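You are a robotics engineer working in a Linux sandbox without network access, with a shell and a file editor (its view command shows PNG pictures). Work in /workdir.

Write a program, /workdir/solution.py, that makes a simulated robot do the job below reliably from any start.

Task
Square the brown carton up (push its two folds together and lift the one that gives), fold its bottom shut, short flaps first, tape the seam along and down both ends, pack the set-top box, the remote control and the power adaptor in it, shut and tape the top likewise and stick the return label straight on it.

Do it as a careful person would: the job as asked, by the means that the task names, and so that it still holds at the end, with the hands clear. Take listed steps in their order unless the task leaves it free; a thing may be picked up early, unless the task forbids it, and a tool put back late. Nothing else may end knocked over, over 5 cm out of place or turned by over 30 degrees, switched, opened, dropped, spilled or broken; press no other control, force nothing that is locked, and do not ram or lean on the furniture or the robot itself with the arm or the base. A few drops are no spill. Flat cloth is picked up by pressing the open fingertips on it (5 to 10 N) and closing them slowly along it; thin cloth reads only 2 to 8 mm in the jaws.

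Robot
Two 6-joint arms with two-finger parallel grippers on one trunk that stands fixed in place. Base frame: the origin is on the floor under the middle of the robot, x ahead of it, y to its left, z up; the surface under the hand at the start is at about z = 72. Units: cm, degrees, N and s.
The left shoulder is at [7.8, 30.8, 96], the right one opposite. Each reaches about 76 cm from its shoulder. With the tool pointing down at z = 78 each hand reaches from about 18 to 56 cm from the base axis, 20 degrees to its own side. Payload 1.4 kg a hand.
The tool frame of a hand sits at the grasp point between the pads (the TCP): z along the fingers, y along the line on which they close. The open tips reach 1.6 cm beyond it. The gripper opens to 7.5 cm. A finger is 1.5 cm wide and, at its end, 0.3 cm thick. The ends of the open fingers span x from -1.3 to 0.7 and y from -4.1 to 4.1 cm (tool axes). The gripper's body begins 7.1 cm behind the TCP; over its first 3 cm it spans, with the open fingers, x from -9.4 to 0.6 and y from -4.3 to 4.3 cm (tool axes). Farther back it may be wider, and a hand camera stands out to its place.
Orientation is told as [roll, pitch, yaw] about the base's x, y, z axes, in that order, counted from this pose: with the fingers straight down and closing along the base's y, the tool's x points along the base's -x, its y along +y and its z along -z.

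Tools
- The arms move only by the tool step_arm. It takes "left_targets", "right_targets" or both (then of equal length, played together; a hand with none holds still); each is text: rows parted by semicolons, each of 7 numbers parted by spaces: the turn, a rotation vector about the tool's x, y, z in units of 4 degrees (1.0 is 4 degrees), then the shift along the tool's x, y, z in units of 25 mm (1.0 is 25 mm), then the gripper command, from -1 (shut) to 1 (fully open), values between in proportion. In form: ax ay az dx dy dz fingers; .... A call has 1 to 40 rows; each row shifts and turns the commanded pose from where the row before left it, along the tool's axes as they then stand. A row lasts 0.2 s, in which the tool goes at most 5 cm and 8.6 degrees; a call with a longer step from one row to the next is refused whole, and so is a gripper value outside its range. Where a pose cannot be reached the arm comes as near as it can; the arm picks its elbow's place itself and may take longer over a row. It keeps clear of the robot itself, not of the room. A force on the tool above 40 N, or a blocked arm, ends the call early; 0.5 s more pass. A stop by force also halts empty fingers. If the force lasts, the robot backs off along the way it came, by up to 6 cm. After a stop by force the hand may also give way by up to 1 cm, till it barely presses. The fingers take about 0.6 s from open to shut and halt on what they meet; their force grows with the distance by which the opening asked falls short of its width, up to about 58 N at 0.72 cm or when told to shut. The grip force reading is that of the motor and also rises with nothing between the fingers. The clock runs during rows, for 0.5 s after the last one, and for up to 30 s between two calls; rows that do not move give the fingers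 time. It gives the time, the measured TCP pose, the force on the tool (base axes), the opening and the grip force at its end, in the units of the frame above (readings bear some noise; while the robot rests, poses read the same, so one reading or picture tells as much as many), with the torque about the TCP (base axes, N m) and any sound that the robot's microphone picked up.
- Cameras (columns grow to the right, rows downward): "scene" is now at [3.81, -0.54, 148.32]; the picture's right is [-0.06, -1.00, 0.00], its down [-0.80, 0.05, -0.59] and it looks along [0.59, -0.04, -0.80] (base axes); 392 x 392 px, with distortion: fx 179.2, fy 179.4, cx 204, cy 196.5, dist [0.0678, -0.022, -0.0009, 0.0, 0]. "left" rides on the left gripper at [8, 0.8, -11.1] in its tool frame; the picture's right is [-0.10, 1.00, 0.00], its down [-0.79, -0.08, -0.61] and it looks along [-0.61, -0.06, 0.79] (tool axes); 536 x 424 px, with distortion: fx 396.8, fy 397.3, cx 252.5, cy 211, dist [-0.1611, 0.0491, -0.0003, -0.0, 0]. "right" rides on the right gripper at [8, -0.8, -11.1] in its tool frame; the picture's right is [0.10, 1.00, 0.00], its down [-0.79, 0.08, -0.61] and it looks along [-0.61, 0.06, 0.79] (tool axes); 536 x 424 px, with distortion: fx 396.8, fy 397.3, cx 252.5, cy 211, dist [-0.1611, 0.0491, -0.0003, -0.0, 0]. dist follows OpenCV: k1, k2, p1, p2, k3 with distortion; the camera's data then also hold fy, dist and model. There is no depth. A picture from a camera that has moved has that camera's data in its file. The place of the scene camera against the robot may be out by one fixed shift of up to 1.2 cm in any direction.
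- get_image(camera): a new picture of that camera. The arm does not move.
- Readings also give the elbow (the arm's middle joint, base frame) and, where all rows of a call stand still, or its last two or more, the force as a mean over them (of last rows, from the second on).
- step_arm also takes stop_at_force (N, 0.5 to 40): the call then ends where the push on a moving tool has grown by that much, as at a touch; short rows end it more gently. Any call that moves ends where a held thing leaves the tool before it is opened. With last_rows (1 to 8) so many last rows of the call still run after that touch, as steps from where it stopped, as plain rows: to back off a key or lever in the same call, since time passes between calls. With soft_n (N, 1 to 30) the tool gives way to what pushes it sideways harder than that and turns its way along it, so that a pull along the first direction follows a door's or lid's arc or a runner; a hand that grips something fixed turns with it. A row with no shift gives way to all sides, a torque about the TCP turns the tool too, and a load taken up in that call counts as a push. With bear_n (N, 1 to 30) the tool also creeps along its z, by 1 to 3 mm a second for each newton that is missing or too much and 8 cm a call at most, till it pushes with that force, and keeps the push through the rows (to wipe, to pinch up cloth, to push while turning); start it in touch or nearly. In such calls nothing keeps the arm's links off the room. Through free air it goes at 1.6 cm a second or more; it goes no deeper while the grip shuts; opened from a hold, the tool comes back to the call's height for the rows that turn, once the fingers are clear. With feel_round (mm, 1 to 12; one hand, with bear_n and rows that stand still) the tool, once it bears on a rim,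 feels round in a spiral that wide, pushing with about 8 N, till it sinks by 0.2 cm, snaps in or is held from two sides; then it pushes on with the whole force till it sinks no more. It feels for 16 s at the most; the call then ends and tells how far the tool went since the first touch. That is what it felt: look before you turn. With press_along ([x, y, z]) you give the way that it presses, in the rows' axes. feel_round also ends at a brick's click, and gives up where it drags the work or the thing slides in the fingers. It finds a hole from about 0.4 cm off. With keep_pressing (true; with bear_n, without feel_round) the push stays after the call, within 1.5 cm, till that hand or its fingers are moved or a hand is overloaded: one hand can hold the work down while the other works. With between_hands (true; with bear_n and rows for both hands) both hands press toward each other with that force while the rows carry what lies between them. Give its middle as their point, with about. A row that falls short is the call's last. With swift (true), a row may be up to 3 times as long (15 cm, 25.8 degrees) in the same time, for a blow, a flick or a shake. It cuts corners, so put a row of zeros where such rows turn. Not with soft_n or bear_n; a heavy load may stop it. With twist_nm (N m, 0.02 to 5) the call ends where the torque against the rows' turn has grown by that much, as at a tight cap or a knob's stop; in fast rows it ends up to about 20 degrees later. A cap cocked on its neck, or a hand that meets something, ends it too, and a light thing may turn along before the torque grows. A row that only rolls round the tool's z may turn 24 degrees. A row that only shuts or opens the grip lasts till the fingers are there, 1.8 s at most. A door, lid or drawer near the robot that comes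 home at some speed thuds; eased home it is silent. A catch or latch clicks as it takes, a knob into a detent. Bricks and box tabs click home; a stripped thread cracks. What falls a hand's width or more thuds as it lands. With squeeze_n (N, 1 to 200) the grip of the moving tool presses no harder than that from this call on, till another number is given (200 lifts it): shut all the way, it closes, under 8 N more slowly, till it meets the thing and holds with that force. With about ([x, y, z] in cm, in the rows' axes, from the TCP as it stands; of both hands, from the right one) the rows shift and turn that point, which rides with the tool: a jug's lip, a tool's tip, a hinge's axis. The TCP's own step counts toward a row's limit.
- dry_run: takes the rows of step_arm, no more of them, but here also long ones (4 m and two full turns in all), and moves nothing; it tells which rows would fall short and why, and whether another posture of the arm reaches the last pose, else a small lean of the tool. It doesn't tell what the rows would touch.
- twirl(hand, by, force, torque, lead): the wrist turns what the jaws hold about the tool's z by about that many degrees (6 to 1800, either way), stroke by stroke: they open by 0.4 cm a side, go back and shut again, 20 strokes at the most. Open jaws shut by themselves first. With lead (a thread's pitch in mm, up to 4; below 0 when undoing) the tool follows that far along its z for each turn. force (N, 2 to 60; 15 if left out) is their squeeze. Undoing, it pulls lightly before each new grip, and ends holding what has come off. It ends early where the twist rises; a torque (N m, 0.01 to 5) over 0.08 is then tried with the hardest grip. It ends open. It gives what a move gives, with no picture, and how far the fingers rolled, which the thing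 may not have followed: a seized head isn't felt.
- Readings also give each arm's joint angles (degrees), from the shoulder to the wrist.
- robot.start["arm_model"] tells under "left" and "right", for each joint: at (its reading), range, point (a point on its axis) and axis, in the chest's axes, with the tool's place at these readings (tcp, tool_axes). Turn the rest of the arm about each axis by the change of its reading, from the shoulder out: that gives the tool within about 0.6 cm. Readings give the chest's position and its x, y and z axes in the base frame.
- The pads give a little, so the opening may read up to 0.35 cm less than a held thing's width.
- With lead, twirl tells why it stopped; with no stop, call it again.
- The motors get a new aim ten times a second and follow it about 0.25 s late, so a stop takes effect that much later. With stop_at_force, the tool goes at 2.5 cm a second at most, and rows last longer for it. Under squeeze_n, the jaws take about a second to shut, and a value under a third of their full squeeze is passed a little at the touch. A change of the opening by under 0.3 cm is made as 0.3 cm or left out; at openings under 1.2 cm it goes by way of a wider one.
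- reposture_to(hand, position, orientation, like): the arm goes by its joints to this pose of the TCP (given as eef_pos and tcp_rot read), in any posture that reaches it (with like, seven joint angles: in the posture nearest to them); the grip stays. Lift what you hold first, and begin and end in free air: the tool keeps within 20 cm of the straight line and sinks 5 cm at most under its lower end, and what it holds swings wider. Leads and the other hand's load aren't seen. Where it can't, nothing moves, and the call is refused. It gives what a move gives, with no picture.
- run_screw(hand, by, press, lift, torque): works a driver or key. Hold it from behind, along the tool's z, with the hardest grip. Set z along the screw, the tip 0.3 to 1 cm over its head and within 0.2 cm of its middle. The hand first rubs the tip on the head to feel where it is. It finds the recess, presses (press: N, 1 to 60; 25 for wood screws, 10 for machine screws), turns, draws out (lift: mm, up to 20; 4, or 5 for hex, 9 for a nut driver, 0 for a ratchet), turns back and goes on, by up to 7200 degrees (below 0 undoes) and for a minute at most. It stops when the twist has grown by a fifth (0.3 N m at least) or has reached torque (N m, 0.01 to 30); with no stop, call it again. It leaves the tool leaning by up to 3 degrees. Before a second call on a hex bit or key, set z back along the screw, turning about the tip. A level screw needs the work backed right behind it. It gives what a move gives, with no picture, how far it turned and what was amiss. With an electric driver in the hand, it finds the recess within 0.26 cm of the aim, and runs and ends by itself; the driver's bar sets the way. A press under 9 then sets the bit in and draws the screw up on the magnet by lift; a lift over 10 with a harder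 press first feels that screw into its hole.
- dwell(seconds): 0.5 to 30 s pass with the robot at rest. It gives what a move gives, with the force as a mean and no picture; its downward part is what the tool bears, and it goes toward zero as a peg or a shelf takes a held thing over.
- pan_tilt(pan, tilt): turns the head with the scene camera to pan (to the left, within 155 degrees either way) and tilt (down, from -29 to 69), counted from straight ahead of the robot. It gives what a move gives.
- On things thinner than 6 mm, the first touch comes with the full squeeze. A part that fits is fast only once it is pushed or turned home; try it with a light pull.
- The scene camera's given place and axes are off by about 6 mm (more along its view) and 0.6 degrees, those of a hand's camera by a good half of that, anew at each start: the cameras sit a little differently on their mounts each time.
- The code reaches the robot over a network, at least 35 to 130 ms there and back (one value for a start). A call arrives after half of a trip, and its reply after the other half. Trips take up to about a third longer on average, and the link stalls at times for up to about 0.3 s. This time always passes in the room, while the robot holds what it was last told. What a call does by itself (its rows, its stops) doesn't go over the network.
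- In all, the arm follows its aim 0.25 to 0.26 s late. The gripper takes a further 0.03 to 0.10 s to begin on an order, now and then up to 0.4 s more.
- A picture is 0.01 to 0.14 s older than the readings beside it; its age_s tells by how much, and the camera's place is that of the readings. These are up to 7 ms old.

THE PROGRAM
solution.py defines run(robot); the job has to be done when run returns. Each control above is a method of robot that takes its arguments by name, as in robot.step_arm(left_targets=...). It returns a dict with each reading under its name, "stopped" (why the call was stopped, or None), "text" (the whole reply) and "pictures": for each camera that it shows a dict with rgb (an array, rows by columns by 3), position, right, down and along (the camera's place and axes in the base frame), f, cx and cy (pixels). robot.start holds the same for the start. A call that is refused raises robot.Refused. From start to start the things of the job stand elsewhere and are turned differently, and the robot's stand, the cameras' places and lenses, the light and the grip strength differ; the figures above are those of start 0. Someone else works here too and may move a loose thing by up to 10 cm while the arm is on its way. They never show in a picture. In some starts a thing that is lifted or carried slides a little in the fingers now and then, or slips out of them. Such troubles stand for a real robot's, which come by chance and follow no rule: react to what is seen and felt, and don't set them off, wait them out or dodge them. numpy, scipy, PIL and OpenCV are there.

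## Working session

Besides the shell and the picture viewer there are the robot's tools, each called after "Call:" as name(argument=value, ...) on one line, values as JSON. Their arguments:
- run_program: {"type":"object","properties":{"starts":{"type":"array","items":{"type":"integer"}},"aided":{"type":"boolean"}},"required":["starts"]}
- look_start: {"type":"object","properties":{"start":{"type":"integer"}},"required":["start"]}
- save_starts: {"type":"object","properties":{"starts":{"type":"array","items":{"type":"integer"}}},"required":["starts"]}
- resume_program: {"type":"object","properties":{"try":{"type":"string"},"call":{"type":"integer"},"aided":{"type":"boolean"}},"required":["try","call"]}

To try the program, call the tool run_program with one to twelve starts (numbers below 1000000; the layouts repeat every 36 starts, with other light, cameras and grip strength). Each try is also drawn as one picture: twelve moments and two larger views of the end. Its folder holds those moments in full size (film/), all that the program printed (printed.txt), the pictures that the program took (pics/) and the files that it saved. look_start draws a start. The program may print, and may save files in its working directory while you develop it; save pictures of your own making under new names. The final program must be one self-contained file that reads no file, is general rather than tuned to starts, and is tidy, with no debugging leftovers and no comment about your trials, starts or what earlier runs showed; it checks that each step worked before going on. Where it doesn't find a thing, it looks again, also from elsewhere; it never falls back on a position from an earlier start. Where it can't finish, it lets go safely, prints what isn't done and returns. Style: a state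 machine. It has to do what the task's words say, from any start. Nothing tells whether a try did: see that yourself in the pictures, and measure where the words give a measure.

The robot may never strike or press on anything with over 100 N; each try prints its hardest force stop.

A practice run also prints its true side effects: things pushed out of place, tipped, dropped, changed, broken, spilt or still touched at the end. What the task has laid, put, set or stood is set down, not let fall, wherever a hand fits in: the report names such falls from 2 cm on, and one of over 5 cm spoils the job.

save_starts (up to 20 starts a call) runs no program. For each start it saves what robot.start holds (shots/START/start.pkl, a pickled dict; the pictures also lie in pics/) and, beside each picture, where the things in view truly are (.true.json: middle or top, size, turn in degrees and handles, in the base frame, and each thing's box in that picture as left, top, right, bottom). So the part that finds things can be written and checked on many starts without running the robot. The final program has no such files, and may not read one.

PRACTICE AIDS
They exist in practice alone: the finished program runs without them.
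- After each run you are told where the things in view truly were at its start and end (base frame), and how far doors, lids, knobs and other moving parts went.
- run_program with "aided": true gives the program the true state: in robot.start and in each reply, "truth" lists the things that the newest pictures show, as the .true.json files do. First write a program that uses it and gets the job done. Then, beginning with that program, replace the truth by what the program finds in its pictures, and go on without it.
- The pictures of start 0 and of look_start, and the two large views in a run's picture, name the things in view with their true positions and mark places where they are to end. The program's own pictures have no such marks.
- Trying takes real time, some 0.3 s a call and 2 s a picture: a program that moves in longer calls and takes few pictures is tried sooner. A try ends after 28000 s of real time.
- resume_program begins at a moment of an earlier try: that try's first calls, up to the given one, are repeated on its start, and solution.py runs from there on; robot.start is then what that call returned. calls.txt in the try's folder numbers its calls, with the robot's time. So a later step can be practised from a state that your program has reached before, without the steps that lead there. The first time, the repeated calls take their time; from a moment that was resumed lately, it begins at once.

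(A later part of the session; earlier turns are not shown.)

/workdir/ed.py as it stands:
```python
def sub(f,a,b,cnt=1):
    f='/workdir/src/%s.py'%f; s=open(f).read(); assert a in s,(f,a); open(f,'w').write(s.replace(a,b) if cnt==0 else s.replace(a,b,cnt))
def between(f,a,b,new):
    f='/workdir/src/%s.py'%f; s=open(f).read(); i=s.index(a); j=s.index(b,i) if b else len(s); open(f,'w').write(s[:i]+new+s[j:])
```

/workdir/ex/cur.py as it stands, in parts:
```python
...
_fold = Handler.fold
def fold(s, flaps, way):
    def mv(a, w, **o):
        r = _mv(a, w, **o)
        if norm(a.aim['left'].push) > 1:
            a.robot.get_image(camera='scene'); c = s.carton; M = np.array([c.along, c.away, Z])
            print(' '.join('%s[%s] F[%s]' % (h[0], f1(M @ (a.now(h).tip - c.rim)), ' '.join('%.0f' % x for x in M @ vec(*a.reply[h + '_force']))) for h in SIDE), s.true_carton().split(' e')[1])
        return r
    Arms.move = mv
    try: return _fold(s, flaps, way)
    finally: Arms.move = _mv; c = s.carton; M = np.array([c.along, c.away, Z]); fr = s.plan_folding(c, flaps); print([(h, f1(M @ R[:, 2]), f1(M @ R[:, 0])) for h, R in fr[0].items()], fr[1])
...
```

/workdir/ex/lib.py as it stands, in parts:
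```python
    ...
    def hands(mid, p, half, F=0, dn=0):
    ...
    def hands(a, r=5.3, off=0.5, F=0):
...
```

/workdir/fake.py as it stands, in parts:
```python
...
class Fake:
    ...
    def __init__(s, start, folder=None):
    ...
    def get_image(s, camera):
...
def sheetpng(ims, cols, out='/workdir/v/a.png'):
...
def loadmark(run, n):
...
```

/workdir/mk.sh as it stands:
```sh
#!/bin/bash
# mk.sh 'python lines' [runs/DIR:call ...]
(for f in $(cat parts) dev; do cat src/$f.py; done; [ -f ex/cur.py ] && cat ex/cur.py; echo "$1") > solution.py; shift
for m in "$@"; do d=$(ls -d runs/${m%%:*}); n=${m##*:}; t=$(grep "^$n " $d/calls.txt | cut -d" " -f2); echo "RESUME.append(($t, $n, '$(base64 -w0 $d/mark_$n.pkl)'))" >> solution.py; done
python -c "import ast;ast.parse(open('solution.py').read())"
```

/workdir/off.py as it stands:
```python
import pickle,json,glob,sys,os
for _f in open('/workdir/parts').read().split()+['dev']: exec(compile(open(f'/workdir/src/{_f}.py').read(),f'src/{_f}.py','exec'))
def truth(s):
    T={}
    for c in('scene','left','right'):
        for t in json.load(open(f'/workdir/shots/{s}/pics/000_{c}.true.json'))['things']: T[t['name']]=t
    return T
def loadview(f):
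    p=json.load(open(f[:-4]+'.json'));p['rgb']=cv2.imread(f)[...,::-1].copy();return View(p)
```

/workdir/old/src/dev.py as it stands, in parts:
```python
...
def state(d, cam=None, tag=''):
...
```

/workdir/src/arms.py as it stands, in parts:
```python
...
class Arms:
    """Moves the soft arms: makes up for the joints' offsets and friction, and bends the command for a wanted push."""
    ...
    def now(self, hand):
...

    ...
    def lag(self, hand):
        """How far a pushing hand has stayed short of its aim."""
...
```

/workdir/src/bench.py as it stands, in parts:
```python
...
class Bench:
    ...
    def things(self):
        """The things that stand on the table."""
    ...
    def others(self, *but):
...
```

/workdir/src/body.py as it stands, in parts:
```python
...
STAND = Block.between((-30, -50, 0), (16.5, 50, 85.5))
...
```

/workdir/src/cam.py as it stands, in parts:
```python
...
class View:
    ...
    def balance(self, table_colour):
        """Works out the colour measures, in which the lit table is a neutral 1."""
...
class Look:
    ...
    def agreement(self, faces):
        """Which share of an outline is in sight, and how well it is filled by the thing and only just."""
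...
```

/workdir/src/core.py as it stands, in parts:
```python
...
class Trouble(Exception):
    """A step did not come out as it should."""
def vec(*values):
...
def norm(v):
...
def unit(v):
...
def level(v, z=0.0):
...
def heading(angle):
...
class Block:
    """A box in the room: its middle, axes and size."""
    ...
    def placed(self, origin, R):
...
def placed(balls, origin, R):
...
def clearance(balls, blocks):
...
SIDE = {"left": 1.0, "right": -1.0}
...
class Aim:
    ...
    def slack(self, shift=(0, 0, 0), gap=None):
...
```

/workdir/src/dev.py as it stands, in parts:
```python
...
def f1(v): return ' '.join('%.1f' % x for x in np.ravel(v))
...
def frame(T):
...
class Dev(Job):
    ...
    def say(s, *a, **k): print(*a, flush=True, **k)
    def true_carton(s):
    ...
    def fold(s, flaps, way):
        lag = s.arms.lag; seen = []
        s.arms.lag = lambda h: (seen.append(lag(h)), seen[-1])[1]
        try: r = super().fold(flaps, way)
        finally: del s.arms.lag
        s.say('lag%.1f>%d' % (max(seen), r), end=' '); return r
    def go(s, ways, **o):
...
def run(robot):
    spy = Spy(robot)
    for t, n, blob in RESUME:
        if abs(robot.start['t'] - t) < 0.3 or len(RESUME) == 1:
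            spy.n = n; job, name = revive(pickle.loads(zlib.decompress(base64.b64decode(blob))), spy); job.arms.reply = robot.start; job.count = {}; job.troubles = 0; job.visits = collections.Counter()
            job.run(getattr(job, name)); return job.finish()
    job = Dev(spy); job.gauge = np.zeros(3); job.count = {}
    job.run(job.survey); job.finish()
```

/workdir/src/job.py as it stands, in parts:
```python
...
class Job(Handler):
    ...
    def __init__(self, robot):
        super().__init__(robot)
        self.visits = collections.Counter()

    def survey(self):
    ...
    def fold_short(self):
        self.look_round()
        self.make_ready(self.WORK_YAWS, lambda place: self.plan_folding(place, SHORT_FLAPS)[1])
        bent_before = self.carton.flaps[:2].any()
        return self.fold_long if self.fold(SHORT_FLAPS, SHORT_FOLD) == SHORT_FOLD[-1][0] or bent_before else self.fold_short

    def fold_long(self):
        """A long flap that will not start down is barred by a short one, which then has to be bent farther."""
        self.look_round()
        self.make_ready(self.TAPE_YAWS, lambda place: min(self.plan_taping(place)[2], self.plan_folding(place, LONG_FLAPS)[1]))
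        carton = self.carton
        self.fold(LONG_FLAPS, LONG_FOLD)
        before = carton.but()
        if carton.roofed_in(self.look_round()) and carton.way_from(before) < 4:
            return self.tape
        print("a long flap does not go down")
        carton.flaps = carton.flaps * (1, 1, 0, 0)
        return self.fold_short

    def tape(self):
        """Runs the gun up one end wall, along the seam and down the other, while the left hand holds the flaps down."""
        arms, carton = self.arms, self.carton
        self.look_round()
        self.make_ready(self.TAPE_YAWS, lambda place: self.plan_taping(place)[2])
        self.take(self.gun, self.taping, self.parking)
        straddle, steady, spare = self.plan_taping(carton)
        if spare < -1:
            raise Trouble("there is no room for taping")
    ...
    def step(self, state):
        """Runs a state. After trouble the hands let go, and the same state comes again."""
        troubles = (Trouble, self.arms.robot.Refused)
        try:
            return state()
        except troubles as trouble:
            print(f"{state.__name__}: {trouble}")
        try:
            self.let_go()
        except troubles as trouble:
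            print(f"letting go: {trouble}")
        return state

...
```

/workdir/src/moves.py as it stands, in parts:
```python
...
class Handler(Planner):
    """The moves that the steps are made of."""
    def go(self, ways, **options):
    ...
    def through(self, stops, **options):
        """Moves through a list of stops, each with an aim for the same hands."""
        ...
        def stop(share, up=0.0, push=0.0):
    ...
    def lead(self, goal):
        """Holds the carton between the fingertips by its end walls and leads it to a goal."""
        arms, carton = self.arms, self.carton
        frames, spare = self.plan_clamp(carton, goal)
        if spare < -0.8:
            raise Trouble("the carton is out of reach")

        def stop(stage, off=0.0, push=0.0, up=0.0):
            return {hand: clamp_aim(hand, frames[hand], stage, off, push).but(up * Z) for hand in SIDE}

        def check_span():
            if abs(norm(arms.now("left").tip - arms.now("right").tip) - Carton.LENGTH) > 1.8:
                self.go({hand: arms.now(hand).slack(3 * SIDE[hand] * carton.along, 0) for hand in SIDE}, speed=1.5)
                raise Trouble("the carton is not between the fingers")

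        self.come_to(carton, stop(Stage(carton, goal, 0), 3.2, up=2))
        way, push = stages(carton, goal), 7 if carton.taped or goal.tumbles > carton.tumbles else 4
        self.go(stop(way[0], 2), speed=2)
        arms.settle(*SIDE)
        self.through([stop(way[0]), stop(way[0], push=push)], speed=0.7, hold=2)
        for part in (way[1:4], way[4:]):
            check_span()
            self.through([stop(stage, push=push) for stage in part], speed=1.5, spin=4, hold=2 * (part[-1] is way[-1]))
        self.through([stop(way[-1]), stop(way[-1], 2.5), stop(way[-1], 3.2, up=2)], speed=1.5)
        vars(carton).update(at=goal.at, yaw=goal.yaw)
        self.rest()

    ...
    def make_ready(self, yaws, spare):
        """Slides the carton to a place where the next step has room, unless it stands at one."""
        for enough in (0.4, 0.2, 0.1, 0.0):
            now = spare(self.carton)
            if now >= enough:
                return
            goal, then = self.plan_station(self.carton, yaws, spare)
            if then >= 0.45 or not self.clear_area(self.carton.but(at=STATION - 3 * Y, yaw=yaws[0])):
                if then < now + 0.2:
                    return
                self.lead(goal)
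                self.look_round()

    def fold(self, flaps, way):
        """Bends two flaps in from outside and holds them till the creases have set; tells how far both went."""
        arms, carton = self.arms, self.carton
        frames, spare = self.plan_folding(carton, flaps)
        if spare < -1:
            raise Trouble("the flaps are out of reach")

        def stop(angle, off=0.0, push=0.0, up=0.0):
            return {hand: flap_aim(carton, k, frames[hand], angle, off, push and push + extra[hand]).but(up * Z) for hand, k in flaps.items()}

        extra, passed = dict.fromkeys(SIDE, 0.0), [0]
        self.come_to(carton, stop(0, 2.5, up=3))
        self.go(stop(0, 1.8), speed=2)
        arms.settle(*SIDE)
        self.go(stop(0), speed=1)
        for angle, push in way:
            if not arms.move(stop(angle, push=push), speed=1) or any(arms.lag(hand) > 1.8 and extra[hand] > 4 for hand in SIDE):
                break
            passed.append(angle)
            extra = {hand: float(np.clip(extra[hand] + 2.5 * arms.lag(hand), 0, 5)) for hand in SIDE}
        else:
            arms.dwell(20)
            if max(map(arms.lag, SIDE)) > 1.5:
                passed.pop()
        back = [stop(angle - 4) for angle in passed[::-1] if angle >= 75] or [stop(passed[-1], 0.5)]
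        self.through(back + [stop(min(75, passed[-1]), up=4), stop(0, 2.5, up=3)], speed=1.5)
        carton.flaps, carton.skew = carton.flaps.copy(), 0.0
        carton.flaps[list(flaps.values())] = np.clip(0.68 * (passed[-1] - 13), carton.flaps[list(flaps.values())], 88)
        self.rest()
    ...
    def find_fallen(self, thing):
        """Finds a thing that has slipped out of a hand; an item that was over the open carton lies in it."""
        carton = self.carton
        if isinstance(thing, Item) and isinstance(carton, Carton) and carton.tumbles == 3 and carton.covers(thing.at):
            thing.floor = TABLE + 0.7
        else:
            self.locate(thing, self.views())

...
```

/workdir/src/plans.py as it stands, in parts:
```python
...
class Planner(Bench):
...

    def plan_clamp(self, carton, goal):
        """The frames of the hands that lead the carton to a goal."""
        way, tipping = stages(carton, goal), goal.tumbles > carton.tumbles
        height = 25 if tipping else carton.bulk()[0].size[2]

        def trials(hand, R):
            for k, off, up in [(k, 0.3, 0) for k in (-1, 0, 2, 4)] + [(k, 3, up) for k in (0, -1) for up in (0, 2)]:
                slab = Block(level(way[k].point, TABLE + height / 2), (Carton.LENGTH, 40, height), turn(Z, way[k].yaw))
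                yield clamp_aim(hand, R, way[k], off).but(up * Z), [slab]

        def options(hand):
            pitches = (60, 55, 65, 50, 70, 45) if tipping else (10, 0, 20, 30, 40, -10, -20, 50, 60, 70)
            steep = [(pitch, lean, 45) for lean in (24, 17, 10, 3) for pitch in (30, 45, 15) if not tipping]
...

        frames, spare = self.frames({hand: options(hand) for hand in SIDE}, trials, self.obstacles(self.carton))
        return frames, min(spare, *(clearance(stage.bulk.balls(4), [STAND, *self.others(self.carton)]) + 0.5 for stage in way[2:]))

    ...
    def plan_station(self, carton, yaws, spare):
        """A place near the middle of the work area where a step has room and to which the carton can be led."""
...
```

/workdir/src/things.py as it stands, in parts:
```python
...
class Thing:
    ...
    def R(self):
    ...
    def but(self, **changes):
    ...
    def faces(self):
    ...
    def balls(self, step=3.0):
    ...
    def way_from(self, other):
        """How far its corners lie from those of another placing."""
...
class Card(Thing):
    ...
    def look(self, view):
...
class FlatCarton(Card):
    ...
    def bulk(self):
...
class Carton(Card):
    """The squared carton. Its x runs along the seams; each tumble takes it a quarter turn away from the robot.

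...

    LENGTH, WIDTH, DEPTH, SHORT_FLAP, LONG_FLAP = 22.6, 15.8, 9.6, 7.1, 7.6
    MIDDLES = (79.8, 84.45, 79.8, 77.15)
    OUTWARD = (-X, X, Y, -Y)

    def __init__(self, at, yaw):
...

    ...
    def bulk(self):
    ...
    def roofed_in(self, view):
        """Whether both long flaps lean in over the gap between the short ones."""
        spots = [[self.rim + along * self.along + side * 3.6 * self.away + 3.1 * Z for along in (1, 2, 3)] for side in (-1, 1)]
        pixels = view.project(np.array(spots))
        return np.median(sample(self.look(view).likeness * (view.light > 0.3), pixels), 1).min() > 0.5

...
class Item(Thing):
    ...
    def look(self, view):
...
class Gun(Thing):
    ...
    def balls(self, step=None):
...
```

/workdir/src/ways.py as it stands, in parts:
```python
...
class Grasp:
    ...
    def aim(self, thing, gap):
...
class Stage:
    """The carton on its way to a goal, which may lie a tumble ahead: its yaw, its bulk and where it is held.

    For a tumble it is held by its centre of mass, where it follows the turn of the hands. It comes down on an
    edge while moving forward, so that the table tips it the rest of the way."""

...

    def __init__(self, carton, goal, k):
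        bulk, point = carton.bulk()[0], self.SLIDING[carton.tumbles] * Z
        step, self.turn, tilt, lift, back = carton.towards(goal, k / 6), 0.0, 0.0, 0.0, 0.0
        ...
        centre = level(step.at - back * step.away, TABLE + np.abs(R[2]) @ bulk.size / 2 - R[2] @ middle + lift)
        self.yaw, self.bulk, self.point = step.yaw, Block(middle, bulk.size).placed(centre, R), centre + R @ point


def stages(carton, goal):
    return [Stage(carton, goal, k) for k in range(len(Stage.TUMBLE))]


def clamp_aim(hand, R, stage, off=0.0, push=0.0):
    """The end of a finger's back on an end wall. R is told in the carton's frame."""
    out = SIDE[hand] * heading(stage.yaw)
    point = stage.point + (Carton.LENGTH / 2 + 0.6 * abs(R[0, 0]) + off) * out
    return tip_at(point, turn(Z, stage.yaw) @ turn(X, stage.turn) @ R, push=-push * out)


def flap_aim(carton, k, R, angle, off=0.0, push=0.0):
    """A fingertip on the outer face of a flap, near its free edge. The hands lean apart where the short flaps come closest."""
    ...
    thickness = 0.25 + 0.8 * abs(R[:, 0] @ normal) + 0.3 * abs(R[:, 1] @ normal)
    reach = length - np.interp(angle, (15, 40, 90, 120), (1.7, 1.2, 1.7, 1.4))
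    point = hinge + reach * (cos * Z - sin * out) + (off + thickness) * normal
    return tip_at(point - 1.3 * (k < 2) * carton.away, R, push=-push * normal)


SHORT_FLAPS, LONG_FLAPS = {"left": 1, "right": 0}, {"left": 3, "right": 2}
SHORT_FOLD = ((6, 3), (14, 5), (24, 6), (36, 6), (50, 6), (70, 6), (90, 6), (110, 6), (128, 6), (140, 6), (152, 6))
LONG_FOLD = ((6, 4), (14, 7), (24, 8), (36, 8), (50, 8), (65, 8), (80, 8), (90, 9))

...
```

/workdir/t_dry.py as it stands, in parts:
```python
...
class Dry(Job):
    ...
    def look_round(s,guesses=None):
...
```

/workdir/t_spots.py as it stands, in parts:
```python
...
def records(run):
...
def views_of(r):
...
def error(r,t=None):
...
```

```bash
cd /workdir && cat > /tmp/e.py <<'EOF'
from ed import *
sub('ways','''        self.yaw, self.bulk, self.point = step.yaw, Block(middle, bulk.size).placed(centre, R), centre + R @ point
''','''        self.bulk, self.point = Block(middle, bulk.size).placed(centre, R), centre + R @ point
        crosswise = carton.yaw > carton.MOST_YAW and goal.tumbles == carton.tumbles
        self.yaw, self.span = (step.yaw - 90, carton.WIDTH) if crosswise else (step.yaw, carton.LENGTH)
''')
sub('ways','''which may lie a tumble ahead: its yaw, its bulk and where it is held.

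    For a tumble''','''which may lie a tumble ahead: its bulk, and where and which way it is held.

    It is held by its end walls unless they have turned out of reach. For a tumble''')
sub('ways','''it is held by its centre of mass, where it follows the turn of the hands. It comes down on an
    edge while moving forward, so that the table tips it the rest of the way."""''','''it is held by its centre of mass, where it follows
    the turn of the hands. It comes down on an edge while moving forward, so that the table tips it the rest of the way."""''')
sub('ways','''    """The end of a finger's back on an end wall. R is told in the carton's frame."""''','''    """The end of a finger's back on a wall. R is told in the stage's frame."""''')
sub('ways','(Carton.LENGTH / 2 + 0.6 * abs(R[0, 0]) + off)','(stage.span / 2 + 0.6 * abs(R[0, 0]) + off)')
sub('plans','(Carton.LENGTH, 40, height)','(way[k].span, 40, height)')
sub('things','''    MIDDLES = (79.8, 84.45, 79.8, 77.15)
''','''    MIDDLES, MOST_YAW = (79.8, 84.45, 79.8, 77.15), 145
''')
sub('moves','''        """Holds the carton between the fingertips by its end walls and leads it to a goal."""
        arms, carton = self.arms, self.carton
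''','''        """Holds the carton between the fingertips by two walls and leads it to a goal."""
        arms, carton, way = self.arms, self.carton, stages(self.carton, goal)
''')
sub('moves',''' - Carton.LENGTH) > 1.8:
                self.go({hand: arms.now(hand).slack(3 * SIDE[hand] * carton.along, 0) for hand in SIDE}, speed=1.5)''',''' - way[0].span) > 1.8:
                self.go({hand: arms.now(hand).slack(3 * SIDE[hand] * heading(way[0].yaw), 0) for hand in SIDE}, speed=1.5)''')
sub('moves','''            goal, then = self.plan_station(self.carton, yaws, spare)
''','''            goal, then = self.plan_station(self.carton, yaws, spare)
            if then < 0 and self.carton.yaw > Carton.MOST_YAW:
                goal, then = self.plan_station(self.carton, (132, 138), lambda place: 1.0)
''')
# flaps
sub('ways','''def flap_aim(carton, k, R, angle, off=0.0, push=0.0):''','''def flap_aim(carton, k, R, angle, off=0.0, push=0.0, inset=0.0):''')
sub('ways','''    reach = length - np.interp(angle, (15, 40, 90, 120), (1.7, 1.2, 1.7, 1.4))
''','''    reach = length - inset - np.interp(angle, (15, 40, 90, 120), (1.7, 1.2, 1.7, 1.4) if k < 2 else (2.4, 2.2, 1.9, 1.9))
''')
sub('ways','LONG_FOLD = ((6, 4), (14, 7), (24, 8), (36, 8), (50, 8), (65, 8), (80, 8), (90, 9))','LONG_FOLD = ((6, 4), (14, 7.5), (24, 9), (36, 9), (50, 9), (65, 9), (80, 9), (90, 9.5))')
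sub('moves','''    def fold(self, flaps, way):
        """Bends two flaps in from outside and holds them till the creases have set; tells how far both went."""''','''    def fold(self, flaps, way, inset):
        """Bends two flaps in from outside and holds them till the creases have set; tells how far both went."""''')
sub('moves','''off, push and push + extra[hand]).but(up * Z) for hand, k in flaps.items()}''','''off, push and push + extra[hand], inset).but(up * Z)
                    for hand, k in flaps.items()}''')
sub('moves','''                break
            passed.append(angle)
''','''                break
            if angle < 60 and min(map(arms.lag, SIDE)) < -3:
                self.through([stop(angle), stop(angle, up=5)], speed=1.5)
                raise Trouble("a finger has slid over the edge of its flap")
            passed.append(angle)
''')
sub('job','''        return self.fold_long if self.fold(SHORT_FLAPS, SHORT_FOLD) == SHORT_FOLD[-1][0] or bent_before else self.fold_short
''','''        reached = self.fold(SHORT_FLAPS, SHORT_FOLD, 0.4 * self.mishaps)
        return self.fold_long if reached == SHORT_FOLD[-1][0] or bent_before else self.fold_short
''')
sub('job','self.fold(LONG_FLAPS, LONG_FOLD)','self.fold(LONG_FLAPS, LONG_FOLD, 0.4 * self.mishaps)')
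sub('job','''        self.visits = collections.Counter()
''','''        self.visits, self.mishaps = collections.Counter(), 0
''')
sub('job','''        try:
            return state()
        except troubles as trouble:
            print(f"{state.__name__}: {trouble}")
''','''        try:
            following, self.mishaps = state(), 0
            return following
        except troubles as trouble:
            print(f"{state.__name__}: {trouble}")
            self.mishaps += not isinstance(trouble, Moved)
''')
sub('dev','def fold(s, flaps, way):','def fold(s, flaps, way, inset):')
sub('dev','super().fold(flaps, way)','super().fold(flaps, way, inset)')
sub('dev',"s.say('lag%.1f>%d' % (max(seen), r), end=' ')","s.say('lag%.1f..%.1f>%d' % (min(seen), max(seen), r), end=' ')")
sub('dev',"job.troubles = 0;","job.troubles = job.mishaps = 0;")
EOF
python - < /tmp/e.py; grep -n "stages(carton, goal), 7" src/moves.py
sed -i 's/        way, push = stages(carton, goal), 7 if carton.taped or goal.tumbles > carton.tumbles else 4/        push = 7 if carton.taped or goal.tumbles > carton.tumbles else 4/; s/self.come_to(carton, stop(Stage(carton, goal, 0), 3.2, up=2))/self.come_to(carton, stop(way[0], 3.2, up=2))/' src/moves.py
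sed -i 's/def fold(s, flaps, way):/def fold(s, flaps, way, inset):/; s/_fold(s, flaps, way)/_fold(s, flaps, way, inset)/' ex/cur.py
./mk.sh "MOST_TROUBLES=0; STOP_AT=['fold_short','tape']" 144_start2:156
cat > t_a.py <<'EOF'
from fake import *
import time
j=loadmark('144_start2',195); c=j.carton
for yaw in (140,144,146,152,160,175):
    j.carton=c.but(yaw=yaw); t=time.time()
    print(yaw, '%.2f'%j.plan_clamp(j.carton,j.carton)[1], end=' ')
    g,sp=j.plan_station(j.carton,(132,138),lambda p:1.0); print(g.at[:2],g.yaw,'%.2f %.0fs'%(sp,time.time()-t))
j=loadmark('144_start7',545); print([(t.name,t.at[:2].round(0),round(t.yaw)) for t in j.things()], j.table.front,j.table.left)
EOF
python t_a.py; awk '$1>=526 && $1<=566 && $4=="get_image"' runs/144_start7/calls.txt | tr '\n' ';'; ls runs/144_start7/pics/*.png | tail -24 | xargs -n1 basename | tr '\n' ' '
```

```text
198:        way, push = stages(carton, goal), 7 if carton.taped or goal.tumbles > carton.tumbles else 4
140 -2.67 [51. -9.] 132 -2.37 4s
144 -3.86 [ 51. -15.] 138 -3.56 4s
146 2.06 [ 45. -15.] 132 1.00 0s
152 2.06 [ 45. -15.] 132 1.00 0s
160 2.06 [ 45. -15.] 132 1.00 0s
175 2.06 [ 45. -15.] 132 1.00 0s
[('carton', array([ 45., -15.]), 86), ('tape gun', array([ 47., -57.]), 27), ('label feeder', array([75., 12.]), -1), ('power adaptor', array([66.,  4.]), 98)] 36.0 25.0
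528 869.0 s get_image;529 869.3 s get_image;535 878.8 s get_image;536 878.9 s get_image;541 883.0 s get_image;542 883.0 s get_image;547 892.0 s get_image;548 892.2 s get_image;553 900.8 s get_image;554 900.9 s get_image;559 912.2 s get_image;563 919.8 s get_image;564 919.8 s get_image;530_scene.png 535_scene.png 536_right.png 541_scene.png 542_right.png 551_scene.png 552_right.png 561_scene.png 562_scene.png 568_scene.png 569_left.png 574_scene.png 575_left.png 580_scene.png 581_scene.png 586_scene.png 587_left.png 592_scene.png 596_scene.png 597_left.png 602_scene.png 603_scene.png 609_scene.png 610_left.png 
```

Call:
resume_program(try="144_start2", call=156, aided=true)

```text
start 2: the program ran to its end; ended at 359 s after 46 calls; force stops 0; side effects: none; picture: runs/150_start2/film.png
truly, at the start (base frame, cm): set-top box middle [27.1, 12.0, 73.4], turned 79.0 degrees; brown carton inside top [35.9, -13.5, 79.8], turned -89.0 degrees; remote control middle [44.3, 14.0, 73.0], turned -1.0 degrees; power adaptor middle [38.8, 6.1, 73.5], turned -13.0 degrees; return label middle [58.0, 9.2, 79.5], turned -99.0 degrees; brown carton front bottom flap middle [31.4, -13.6, 72.2], turned to 0.0 degrees (shut 90.0, open 0.0); brown carton left bottom flap middle [31.8, -10.1, 72.8], turned to 0.0 degrees (shut 90.0, open 0.0); brown carton back bottom flap middle [31.7, -28.6, 73.1], turned to 0.0 degrees (shut 90.0, open 0.0); brown carton left wall middle [40.0, -9.9, 72.8], turned to 2.0 degrees (shut 90.0, open 0.0); brown carton back wall middle [40.3, -28.4, 73.1], turned to 178.0 degrees (shut 90.0, open 0.0); brown carton left top flap middle [48.3, -9.8, 72.8], turned to 0.0 degrees (shut 90.0, open 0.0); brown carton front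 top flap middle [48.7, -13.3, 72.2], turned to 0.0 degrees (shut 90.0, open 0.0); brown carton back top flap middle [48.9, -28.3, 73.1], turned to 0.0 degrees (shut 90.0, open 0.0); blue tape gun middle [44.7, -49.7, 74.9], turned 7.0 degrees
truly, at the end (base frame, cm): return label middle [58.0, 9.2, 79.5], turned -99.0 degrees; blue tape gun middle [42.9, -58.9, 74.9], turned 16.0 degrees; brown carton right bottom flap middle [51.3, -21.7, 88.6], turned to 93.3 degrees (shut 90.0, open 0.0); brown carton right wall middle [54.0, -24.4, 84.4], turned to 88.1 degrees (shut 90.0, open 0.0); brown carton left bottom flap middle [40.4, -11.7, 88.4], turned to 95.8 degrees (shut 90.0, open 0.0); brown carton right top flap middle [53.9, -24.4, 76.2], turned to -0.0 degrees (shut 90.0, open 0.0); brown carton back bottom flap middle [49.2, -13.5, 91.5], turned to 53.5 degrees (shut 90.0, open 0.0)
truly, parts that move: brown carton front bottom flap turns from 90 (shut) to 0 (open) degrees: 0 at the start, 0 to 90.5 on the way, 53.4 at the end; brown carton left bottom flap turns from 90 (shut) to 0 (open) degrees: 0 at the start, 0 to 96 on the way, 95.8 at the end; brown carton back bottom flap turns from 90 (shut) to 0 (open) degrees: 0 at the start, 0 to 90.6 on the way, 53.5 at the end; brown carton left wall turns from 90 (shut) to 0 (open) degrees: 2 at the start, 2 to 90.9 on the way, 88.1 at the end; brown carton back wall turns from 90 (shut) to 0 (open) degrees: 178 at the start, 89.1 to 178 on the way, 91.9 at the end; brown carton left top flap turns from 90 (shut) to 0 (open) degrees: 0 at the start, 0 to 0 on the way, -0 at the end; brown carton front top flap turns from 90 (shut) to 0 (open) degrees: 0 at the start, 0 to 1.4 on the way, 0.9 at the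 end; brown carton back top flap turns from 90 (shut) to 0 (open) degrees: 0 at the start, 0 to 0.8 on the way, 0.8 at the end
l[0.2 7.8 4.9] F[5 2 -1] r[-0.0 -7.5 5.3] F[2 -5 -0] [0.4 0.3 0.0 -2.5] w91/90 f96,93,6,6
l[0.4 6.9 4.9] F[-8 9 4] r[0.0 -6.8 5.2] F[1 -8 2] [0.4 0.3 0.0 -2.5] w91/90 f96,93,13,13
l[0.5 5.8 4.2] F[4 7 0] r[-0.2 -5.9 4.9] F[5 -11 1] [0.4 0.3 0.0 -2.5] w91/90 f96,93,23,26
l[0.6 4.4 3.5] F[-4 7 4] r[-0.2 -4.8 4.3] F[3 -9 4] [0.4 0.3 0.0 -2.5] w91/90 f96,93,37,42
l[0.6 3.4 2.3] F[-4 6 4] r[-0.2 -3.9 3.4] F[1 -6 6] [0.4 0.3 0.0 -2.5] w91/90 f96,93,52,59
l[0.6 2.9 0.9] F[-5 4 7] r[-0.3 -3.1 2.1] F[-1 -4 8] [0.4 0.3 0.0 -2.5] w91/90 f96,93,67,75
l[0.6 2.7 -0.3] F[0 2 9] r[-0.2 -2.8 0.3] F[-1 -2 6] [0.4 0.3 0.0 -2.5] w91/90 f96,93,88,91
l[0.6 2.8 -0.4] F[-1 3 14] r[-0.3 -2.8 -0.0] F[-2 -3 12] [0.4 0.3 0.0 -2.5] w91/90 f96,94,90,91
[('left', '-0.6 -0.2 -0.8', '0.0 -1.0 0.3'), ('right', '0.2 0.6 -0.8', '1.0 -0.1 0.2')] 1.3747462979050553
lag-1.8..-0.1>90 156 fold_long: T1 @44,-17,138 e[-0.2 0.2 0.0 1.5] w88/90 f96,93,53,54
Not done: shut and tape its bottom
```

```bash
cd /workdir && cat > /tmp/e.py <<'EOF'
from ed import *
sub('ways','''    def __init__(self, carton, goal, k):
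        bulk, point''','''    def __init__(self, carton, goal, k, crosswise):
        bulk, point''')
sub('ways','''        crosswise = carton.yaw > carton.MOST_YAW and goal.tumbles == carton.tumbles
''','')
sub('ways','''It is held by its end walls unless they have turned out of reach. For a tumble it is held by its centre of mass, where it follows
    the turn of the hands. It comes''','''It is held by its end walls or, crosswise, by its long ones. For a tumble it is held by its centre of mass, where it follows
    the turn of the hands. It comes''')
between('ways','def stages(carton, goal):','def clamp_aim(','')
sub('things','MIDDLES, MOST_YAW = (79.8, 84.45, 79.8, 77.15), 145','MIDDLES = (79.8, 84.45, 79.8, 77.15)')
sub('plans','''    def plan_clamp(self, carton, goal):
        """The frames of the hands that lead the carton to a goal."""
        way, tipping = stages(carton, goal), goal.tumbles > carton.tumbles
''','''    def plan_clamp(self, carton, goal):
        """The way on which the carton is led to a goal, and the frames of the hands."""
        plan = self.plan_stages(carton, goal, False)
        if plan[1] < 0.4 and goal.tumbles == carton.tumbles and min(carton.yaw, goal.yaw) > 122:
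            return max(plan, self.plan_stages(carton, goal, True), key=lambda plan: plan[1])
        return plan

    def plan_stages(self, carton, goal, crosswise):
        way, tipping = [Stage(carton, goal, k, crosswise) for k in range(len(Stage.TUMBLE))], goal.tumbles > carton.tumbles
''')
sub('plans','''        return frames, min(spare, *(clearance(stage.bulk.balls(4), [STAND, *self.others(self.carton)]) + 0.5 for stage in way[2:]))''',
'''        return (way, frames), min(spare, *(clearance(stage.bulk.balls(4), [STAND, *self.others(self.carton)]) + 0.5 for stage in way[2:]))''')
sub('moves','''        arms, carton, way = self.arms, self.carton, stages(self.carton, goal)
        frames, spare = self.plan_clamp(carton, goal)
''','''        arms, carton = self.arms, self.carton
        (way, frames), spare = self.plan_clamp(carton, goal)
''')
sub('moves','''            if then < 0 and self.carton.yaw > Carton.MOST_YAW:
                goal, then = self.plan_station(self.carton, (132, 138), lambda place: 1.0)
''','''            if then < 0 and self.plan_stages(self.carton, self.carton, False)[1] < 0.2 and self.carton.yaw > 122:
                goal, then = self.plan_station(self.carton, (126, 132), lambda place: self.plan_stages(place, place, False)[1])
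''')
EOF
python - < /tmp/e.py; grep -n "stages(\|Stage(" src/*.py t_dry.py | cut -c1-150
rm ex/cur.py; ./mk.sh "MOST_TROUBLES=1; STOP_AT=['tape']" 144_start2:191
python - <<'EOF'
import cv2, numpy as np
from fake import sheetpng
d='runs/144_start7/pics/'
ims=[]
for f in ('551_scene','561_scene'):
    im=cv2.imread(d+f+'.png')[70:230,110:290]; ims.append(cv2.resize(im,None,fx=2.2,fy=2.0,interpolation=cv2.INTER_CUBIC))
for f in ('552_right','569_left','575_left','597_left'):
    im=cv2.imread(d+f+'.png')[::-1,::-1]; ims.append(cv2.resize(im,None,fx=.74,fy=.74,interpolation=cv2.INTER_AREA))
sheetpng(ims,3)
EOF
```

```text
src/moves.py:240:            if then < 0 and self.plan_stages(self.carton, self.carton, False)[1] < 0.2 and self.carton.yaw > 122:
src/moves.py:241:                goal, then = self.plan_station(self.carton, (126, 132), lambda place: self.plan_stages(place, place, False)[1])
src/plans.py:55:        plan = self.plan_stages(carton, goal, False)
src/plans.py:57:            return max(plan, self.plan_stages(carton, goal, True), key=lambda plan: plan[1])
src/plans.py:60:    def plan_stages(self, carton, goal, crosswise):
src/plans.py:61:        way, tipping = [Stage(carton, goal, k, crosswise) for k in range(len(Stage.TUMBLE))], goal.tumbles > carton.tumbles
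```

Call:
resume_program(try="144_start2", call=191, aided=true)

```text
start 2: the program ran to its end; ended at 548 s after 103 calls; force stops 0; side effects: none; picture: runs/151_start2/film.png
truly, at the start (base frame, cm): set-top box middle [27.1, 12.0, 73.4], turned 79.0 degrees; brown carton inside top [35.9, -13.5, 79.8], turned -89.0 degrees; remote control middle [44.3, 14.0, 73.0], turned -1.0 degrees; power adaptor middle [38.8, 6.1, 73.5], turned -13.0 degrees; return label middle [58.0, 9.2, 79.5], turned -99.0 degrees; brown carton front bottom flap middle [31.4, -13.6, 72.2], turned to 0.0 degrees (shut 90.0, open 0.0); brown carton left bottom flap middle [31.8, -10.1, 72.8], turned to 0.0 degrees (shut 90.0, open 0.0); brown carton back bottom flap middle [31.7, -28.6, 73.1], turned to 0.0 degrees (shut 90.0, open 0.0); brown carton left wall middle [40.0, -9.9, 72.8], turned to 2.0 degrees (shut 90.0, open 0.0); brown carton back wall middle [40.3, -28.4, 73.1], turned to 178.0 degrees (shut 90.0, open 0.0); brown carton left top flap middle [48.3, -9.8, 72.8], turned to 0.0 degrees (shut 90.0, open 0.0); brown carton front top flap middle [48.7, -13.3, 72.2], turned to 0.0 degrees (shut 90.0, open 0.0); brown carton back top flap middle [48.9, -28.3, 73.1], turned to 0.0 degrees (shut 90.0, open 0.0); blue tape gun middle [44.7, -49.7, 74.9], turned 7.0 degrees
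truly, at the end (base frame, cm): brown carton middle [45.0, -19.1, 84.4], turned -41.0 degrees; brown carton inside top [50.1, -13.3, 88.6], turned -41.0 degrees; return label middle [58.0, 9.2, 79.5], turned -99.0 degrees; brown carton front bottom flap middle [45.3, -18.7, 93.0], turned to 6.6 degrees (shut 90.0, open 0.0); brown carton back bottom flap middle [53.4, -10.0, 91.6], turned to 51.7 degrees (shut 90.0, open 0.0); brown carton left bottom flap middle [44.6, -8.6, 88.4], turned to 95.7 degrees (shut 90.0, open 0.0); brown carton back wall middle [55.4, -7.7, 84.4], turned to 91.4 degrees (shut 90.0, open 0.0); brown carton right bottom flap middle [55.8, -18.2, 88.6], turned to 93.2 degrees (shut 90.0, open 0.0); brown carton back top flap middle [55.3, -7.8, 75.8], turned to 1.2 degrees (shut 90.0, open 0.0); brown carton front top flap middle [45.0, -19.1, 75.8], turned to -0.2 degrees (shut 90.0, open 0.0); label feeder middle [61.3, 8.6, 75.7], turned -99.0 degrees; carton leaflet middle [77.1, -31.5, 85.3], turned -92.0 degrees
truly, parts that move: brown carton front bottom flap turns from 90 (shut) to 0 (open) degrees: 0 at the start, 0 to 21.5 on the way, 6.6 at the end; brown carton left bottom flap turns from 90 (shut) to 0 (open) degrees: 0 at the start, 0 to 100.9 on the way, 95.7 at the end; brown carton back bottom flap turns from 90 (shut) to 0 (open) degrees: 0 at the start, 0 to 90.4 on the way, 51.7 at the end; brown carton left wall turns from 90 (shut) to 0 (open) degrees: 2 at the start, 2 to 92.4 on the way, 88.6 at the end; brown carton back wall turns from 90 (shut) to 0 (open) degrees: 178 at the start, 87.6 to 178 on the way, 91.4 at the end; brown carton left top flap turns from 90 (shut) to 0 (open) degrees: 0 at the start, 0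 to 0 on the way, -0 at the end; brown carton front top flap turns from 90 (shut) to 0 (open) degrees: 0 at the start, -6.1 to 1.3 on the way, -0.2 at the end; brown carton back top flap turns from 90 (shut) to 0 (open) degrees: 0 at the start, 0 to 8.3 on the way, 1.2 at the end
lag-3.0..0.6>152 191 fold_short: T1 @46,-15,77 e[-0.0 0.5 0.0 -2.0] w91/90 f-,93,6,53
fold_long: a finger has slid over the edge of its flap
245 fold_long: ?
fold_long: a finger has slid over the edge of its flap
gave up
278 fold_long: T1 @49,-15,138 e[-0.4 -0.4 0.0 -1.0] w89/90 f96,93,7,52
Not done: shut and tape its bottom
```

View /workdir/v/a.png

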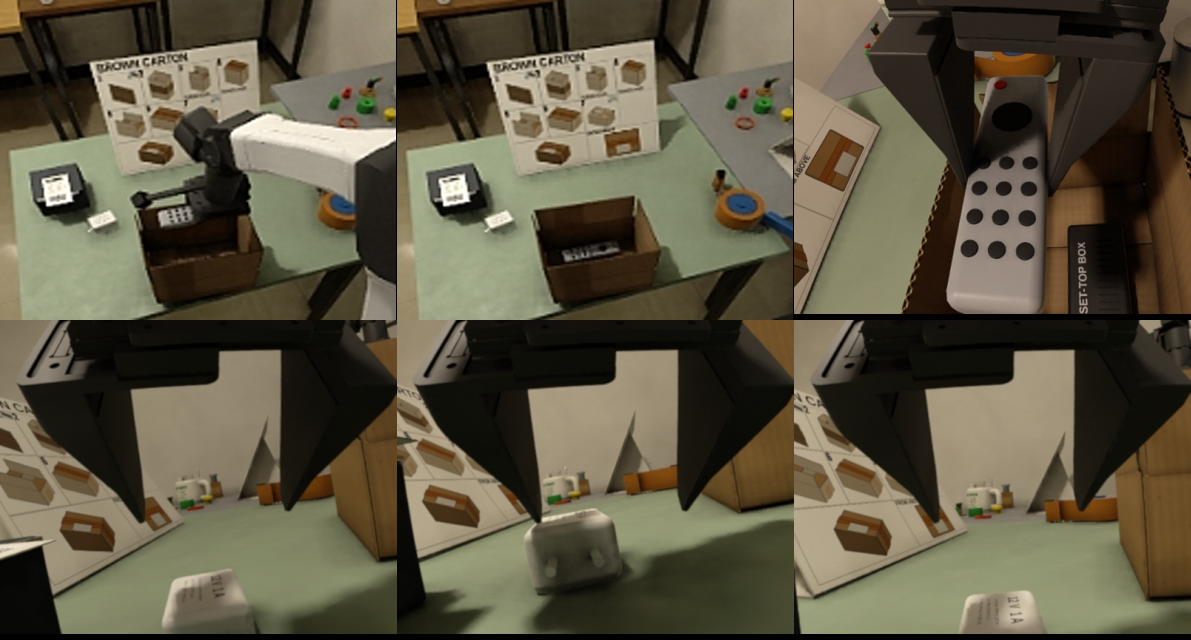

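```bash
cd /workdir && cat t_spots.py | head -30; cat > /tmp/e.py <<'EOF'
from ed import *
between('moves','''        def stop(angle, off=0.0, push=0.0, up=0.0):
            return {hand: flap_aim(''','''        extra, passed''','''        def aim(hand, k, angle, off, push):
            if k >= 2 and carton.flaps[k]:
                return flap_aim(carton, k, frames[hand], min(90, carton.flaps[k] + 8 * angle), off, push and 12, inset)
            return flap_aim(carton, k, frames[hand], angle, off, push and push + extra[hand], inset)

        def stop(angle, off=0.0, push=0.0, up=0.0):
            return {hand: aim(hand, k, angle, off, push).but(up * Z) for hand, k in flaps.items()}

''')
sub('moves','''tells how far both went."""
        arms, carton = self.arms, self.carton
''','''tells how far both went.

        Their pushes balance. A long flap that is bent already gives no hold, so it is shut at once and pressed down."""
        arms, carton = self.arms, self.carton
''')
sub('moves','if angle < 60 and min(map(arms.lag, SIDE)) < -3:','if angle < 60 and any(arms.lag(hand) < -3 and not carton.flaps[k] for hand, k in flaps.items()):')
sub('things','''        """Whether both long flaps lean in over the gap between the short ones."""''','''        """Whether each long flap leans in over the gap between the short ones."""''')
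sub('things','pixels), 1).min() > 0.5','pixels), 1) > 0.5')
between('job','''        carton = self.carton
        self.fold(LONG_FLAPS''','''    def tape(self):''','''        carton, fresh = self.carton, not self.carton.flaps[2:].any()
        self.fold(LONG_FLAPS, LONG_FOLD, 0.4 * self.mishaps)
        before = carton.but()
        down = carton.roofed_in(self.look_round())
        if down.all() and carton.way_from(before) < 4:
            return self.tape
        print("a long flap does not go down")
        carton.flaps = carton.flaps * (1, 1, *down)
        return self.fold_long if fresh and down.any() else self.fold_short

''')
EOF
python - < /tmp/e.py
cat > ex/cur.py <<'EOF'
_st = Dev.step
def st(s, state):
    if not hasattr(s, 'hack'): s.hack = 1; s.carton.flaps = vec(88, 88, 0, 52); state = s.fold_long
    return _st(s, state)
Dev.step = st
EOF
./mk.sh "MOST_TROUBLES=1; STOP_AT=['tape','fold_short']" 144_start2:191
```

```text
from fake import *
NAMES={'tape gun':'blue tape gun','label feeder':'return label','label':'return label'}
def records(run):
    n,S=pickle.load(open(f'runs/{run}/spots.pkl','rb')); pics=sorted(glob.glob(f'runs/{run}/pics/*.png'),key=lambda f:int(os.path.basename(f).split('_')[0]))
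    for b in S:
        r=revive(pickle.loads(zlib.decompress(b)),None); r['pics']=pics[-n:] if n else []; r['run']=run; yield r
def views_of(r):
    out=[]
    for shot,at,R,op,col in r['views']:
        v=loadview(r['pics'][shot]); v.at,v.R=at,R; v.open=np.unpackbits(op)[:v.open.size].reshape(v.open.shape)>0; v.balance(col); out.append(v)
    return out
def error(r,t=None):
    t=t or r['found']; T=r['T']
    try:
        if isinstance(t,FlatCarton):
            q=T['brown carton inside']; d=t.at-vec(*q['top'])-4.2*heading(q['yaw']+90)-7.5*heading(q['yaw']); y=wrap(t.yaw-q['yaw'],180)
        elif isinstance(t,Carton):
            c,u,v,w=frame(T); d=t.centre-c; y=wrap(t.yaw-bearing(u),180)
        elif isinstance(t,Gun):
            q=T['blue tape gun']; d=t.at-vec(*q['centre']); y=wrap(t.yaw-q['yaw'],180)
        else:
            q=T[NAMES.get(t.name,t.name)]; d=t.at-vec(*q['centre']); y=wrap(t.yaw-q['yaw']-90*isinstance(t,Label),180)
    except Exception: return None
    d=level(d)-r['gauge']; return np.r_[(t.R.T@d)[:2],y]
if __name__=='__main__':
    lim=float(sys.argv[1]); by=collections.defaultdict(list)
    for run in sys.argv[2:]:
        for k,r in enumerate(records(run)):
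            e=error(r)
            if e is None or r['state']=='survey': continue
```

Call:
resume_program(try="144_start2", call=191, aided=true)

```text
start 2: the program ran to its end; ended at 432 s after 39 calls; force stops 0; side effects: none; picture: runs/152_start2/film.png
truly, at the start (base frame, cm): set-top box middle [27.1, 12.0, 73.4], turned 79.0 degrees; brown carton inside top [35.9, -13.5, 79.8], turned -89.0 degrees; remote control middle [44.3, 14.0, 73.0], turned -1.0 degrees; power adaptor middle [38.8, 6.1, 73.5], turned -13.0 degrees; return label middle [58.0, 9.2, 79.5], turned -99.0 degrees; brown carton front bottom flap middle [31.4, -13.6, 72.2], turned to 0.0 degrees (shut 90.0, open 0.0); brown carton left bottom flap middle [31.8, -10.1, 72.8], turned to 0.0 degrees (shut 90.0, open 0.0); brown carton back bottom flap middle [31.7, -28.6, 73.1], turned to 0.0 degrees (shut 90.0, open 0.0); brown carton left wall middle [40.0, -9.9, 72.8], turned to 2.0 degrees (shut 90.0, open 0.0); brown carton back wall middle [40.3, -28.4, 73.1], turned to 178.0 degrees (shut 90.0, open 0.0); brown carton left top flap middle [48.3, -9.8, 72.8], turned to 0.0 degrees (shut 90.0, open 0.0); brown carton front top flap middle [48.7, -13.3, 72.2], turned to 0.0 degrees (shut 90.0, open 0.0); brown carton back top flap middle [48.9, -28.3, 73.1], turned to 0.0 degrees (shut 90.0, open 0.0); blue tape gun middle [44.7, -49.7, 74.9], turned 7.0 degrees
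truly, at the end (base frame, cm): brown carton inside top [49.7, -13.5, 88.6], turned -43.0 degrees; return label middle [58.0, 9.2, 79.5], turned -99.0 degrees; blue tape gun middle [42.9, -58.9, 74.9], turned 16.0 degrees; brown carton right bottom flap middle [55.5, -18.7, 88.6], turned to 93.2 degrees (shut 90.0, open 0.0)
truly, parts that move: brown carton front bottom flap turns from 90 (shut) to 0 (open) degrees: 0 at the start, 0 to 21.3 on the way, 7.9 at the end; brown carton left bottom flap turns from 90 (shut) to 0 (open) degrees: 0 at the start, 0 to 95.6 on the way, 95.3 at the end; brown carton back bottom flap turns from 90 (shut) to 0 (open) degrees: 0 at the start, 0 to 90.4 on the way, 53.3 at the end; brown carton left wall turns from 90 (shut) to 0 (open) degrees: 2 at the start, 2 to 88.1 on the way, 87.4 at the end; brown carton back wall turns from 90 (shut) to 0 (open) degrees: 178 at the start, 91.9 to 178 on the way, 92.6 at the end; brown carton left top flap turns from 90 (shut) to 0 (open) degrees: 0 at the start, 0 to 0 on the way, -0 at the end; brown carton front top flap turns from 90 (shut) to 0 (open) degrees: 0 at the start, -4.3 to 0.6 on the way, -1.2 at the end; brown carton back top flap turns from 90 (shut) to 0 (open) degrees: 0 at the start, 0 to 16.7 on the way, 4.4 at the end
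lag-3.9..-0.2>90 a long flap does not go down
191 fold_long: ?
Not done: shut and tape its bottom
```

```bash
cd /workdir && cat >> ex/cur.py <<'EOF'
_mv = Arms.move
_fold = Handler.fold
def fold(s, flaps, way, inset):
    def mv(a, w, **o):
        r = _mv(a, w, **o)
        if norm(a.aim['left'].push) > 1:
            a.robot.get_image(camera='scene'); c = s.carton; M = np.array([c.along, c.away, Z])
            print(' '.join('%s[%s] F[%s]' % (h[0], f1(M @ (a.now(h).tip - c.rim)), ' '.join('%.0f' % x for x in M @ vec(*a.reply[h + '_force']))) for h in SIDE), s.true_carton().split(' e')[-1])
        return r
    Arms.move = mv
    try: return _fold(s, flaps, way, inset)
    finally: Arms.move = _mv
Handler.fold = fold
EOF
./mk.sh "MOST_TROUBLES=1; STOP_AT=['tape','fold_short']" 144_start2:191
cat > t_a.py <<'EOF'
from t_spots import *
for r in records('144_start7'):
    if r['n']>=526:
        vs=views_of(r); t=r['found']; e=error(r)
        print(r['n'], t.name, '%.2f'%r['quality'], e if e is None else e.round(1), [(np.round(t.look(v).agreement(t.faces()),2).tolist(), int(math.degrees(math.asin(unit(v.at-level(t.at,t.height))[2])))) for v in vs])
EOF
python t_a.py
```

```text
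528 carton 0.83 [ 0.2 -0.3  2.1] [([1.0, 0.83], 58)]
529 power adaptor 0.78 [-0.9  0.   0. ] [([0.99, 0.78], 49)]
536 power adaptor 0.66 [-1.2 -0.7 -5.4] [([0.18, 0.31], 49), ([1.0, 0.72], 19)]
542 power adaptor 0.33 [ -0.   -1.7 -66.7] [([0.31, 0.65], 48), ([0.55, 0.14], 3)]
547 carton 0.83 [ 0.2 -0.3  2.1] [([1.0, 0.83], 58)]
548 power adaptor 0.77 [-0.9 -0.  -1.6] [([0.99, 0.77], 49)]
554 power adaptor 0.77 [-1.2  0.   0.3] [([0.26, 0.58], 49), ([0.99, 0.82], 38)]
559 power adaptor 0.81 [-0.9  0.   0.8] [([0.99, 0.81], 50)]
564 power adaptor 0.50 [-0.   1.4 22.7] [([0.48, 0.72], 51), ([1.0, 0.39], 22)]
569 carton 0.83 [ 0.2 -0.3  2. ] [([1.0, 0.83], 58)]
570 power adaptor 0.81 [-0.9  0.   1. ] [([0.99, 0.81], 50)]
577 power adaptor 0.46 [-0.3  1.4 26. ] [([0.37, 0.58], 50), ([1.0, 0.42], 19)]
```

Call:
resume_program(try="144_start2", call=191, aided=true)

```text
start 2: the program ran to its end; ended at 433 s after 47 calls; force stops 0; side effects: none; picture: runs/153_start2/film.png
truly, at the start (base frame, cm): set-top box middle [27.1, 12.0, 73.4], turned 79.0 degrees; brown carton inside top [35.9, -13.5, 79.8], turned -89.0 degrees; remote control middle [44.3, 14.0, 73.0], turned -1.0 degrees; power adaptor middle [38.8, 6.1, 73.5], turned -13.0 degrees; return label middle [58.0, 9.2, 79.5], turned -99.0 degrees; brown carton front bottom flap middle [31.4, -13.6, 72.2], turned to 0.0 degrees (shut 90.0, open 0.0); brown carton left bottom flap middle [31.8, -10.1, 72.8], turned to 0.0 degrees (shut 90.0, open 0.0); brown carton back bottom flap middle [31.7, -28.6, 73.1], turned to 0.0 degrees (shut 90.0, open 0.0); brown carton left wall middle [40.0, -9.9, 72.8], turned to 2.0 degrees (shut 90.0, open 0.0); brown carton back wall middle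 [40.3, -28.4, 73.1], turned to 178.0 degrees (shut 90.0, open 0.0); brown carton left top flap middle [48.3, -9.8, 72.8], turned to 0.0 degrees (shut 90.0, open 0.0); brown carton front top flap middle [48.7, -13.3, 72.2], turned to 0.0 degrees (shut 90.0, open 0.0); brown carton back top flap middle [48.9, -28.3, 73.1], turned to 0.0 degrees (shut 90.0, open 0.0); blue tape gun middle [44.7, -49.7, 74.9], turned 7.0 degrees
truly, at the end (base frame, cm): brown carton inside top [49.6, -13.8, 88.6], turned -46.0 degrees; return label middle [58.0, 9.2, 79.5], turned -99.0 degrees; blue tape gun middle [42.9, -58.9, 74.9], turned 16.0 degrees; brown carton right bottom flap middle [55.1, -19.2, 88.6], turned to 93.2 degrees (shut 90.0, open 0.0); brown carton right wall middle [57.6, -22.1, 84.4], turned to 87.4 degrees (shut 90.0, open 0.0)
truly, parts that move: brown carton front bottom flap turns from 90 (shut) to 0 (open) degrees: 0 at the start, 0 to 19.9 on the way, 7.3 at the end; brown carton left bottom flap turns from 90 (shut) to 0 (open) degrees: 0 at the start, 0 to 95.6 on the way, 95.3 at the end; brown carton back bottom flap turns from 90 (shut) to 0 (open) degrees: 0 at the start, 0 to 90.4 on the way, 53.3 at the end; brown carton left wall turns from 90 (shut) to 0 (open) degrees: 2 at the start, 2 to 88 on the way, 87.4 at the end; brown carton back wall turns from 90 (shut) to 0 (open) degrees: 178 at the start, 92 to 178 on the way, 92.6 at the end; brown carton left top flap turns from 90 (shut) to 0 (open) degrees: 0 at the start, 0 to 0 on the way, -0 at the end; brown carton front top flap turns from 90 (shut) to 0 (open) degrees: 0 at the start, -3.7 to 1.3 on the way, -0.6 at the end; brown carton back top flap turns from 90 (shut) to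 0 (open) degrees: 0 at the start, -0.6 to 1.4 on the way, -0.6 at the end
l[1.1 3.0 -0.5] F[4 2 15] r[-0.2 -7.0 5.5] F[4 -4 -2] [0.2 0.1 0.0 0.7] w88/90 f96,93,8,90
l[1.1 3.0 -0.5] F[2 3 14] r[-0.2 -6.3 5.5] F[0 -4 0] [0.2 0.0 0.0 0.7] w88/90 f96,93,14,90
l[1.1 3.2 -0.5] F[3 3 16] r[-0.1 -5.7 5.0] F[5 -10 -0] [-0.1 -0.2 0.0 0.7] w88/90 f96,93,19,90
l[1.1 3.8 -0.5] F[3 5 15] r[0.1 -5.3 3.9] F[1 -10 0] [-0.5 -0.6 0.0 0.7] w88/90 f96,93,20,90
l[1.0 4.5 -0.6] F[4 5 15] r[0.1 -5.1 2.4] F[-0 -7 6] [-1.0 -1.1 0.2 0.7] w88/90 f96,93,17,90
l[0.9 4.8 -0.7] F[3 5 15] r[0.5 -5.6 -0.3] F[-1 -6 2] [-1.3 -1.4 0.2 0.7] w88/90 f96,93,8,90
l[0.9 4.7 -0.7] F[2 5 15] r[1.0 -5.7 -2.0] F[-0 -6 3] [-1.2 -1.3 0.2 0.7] w88/90 f96,93,8,90
l[0.9 4.6 -0.7] F[2 4 15] r[1.0 -6.0 -3.2] F[-2 -4 3] [-1.1 -1.2 0.2 0.7] w88/90 f96,93,8,90
lag-4.1..-0.1>90 a long flap does not go down
191 fold_long: T1 @49,-15,133 e[-0.1 -0.5 0.0 -1.1] w87/90 f-,93,7,-
Not done: shut and tape its bottom
```

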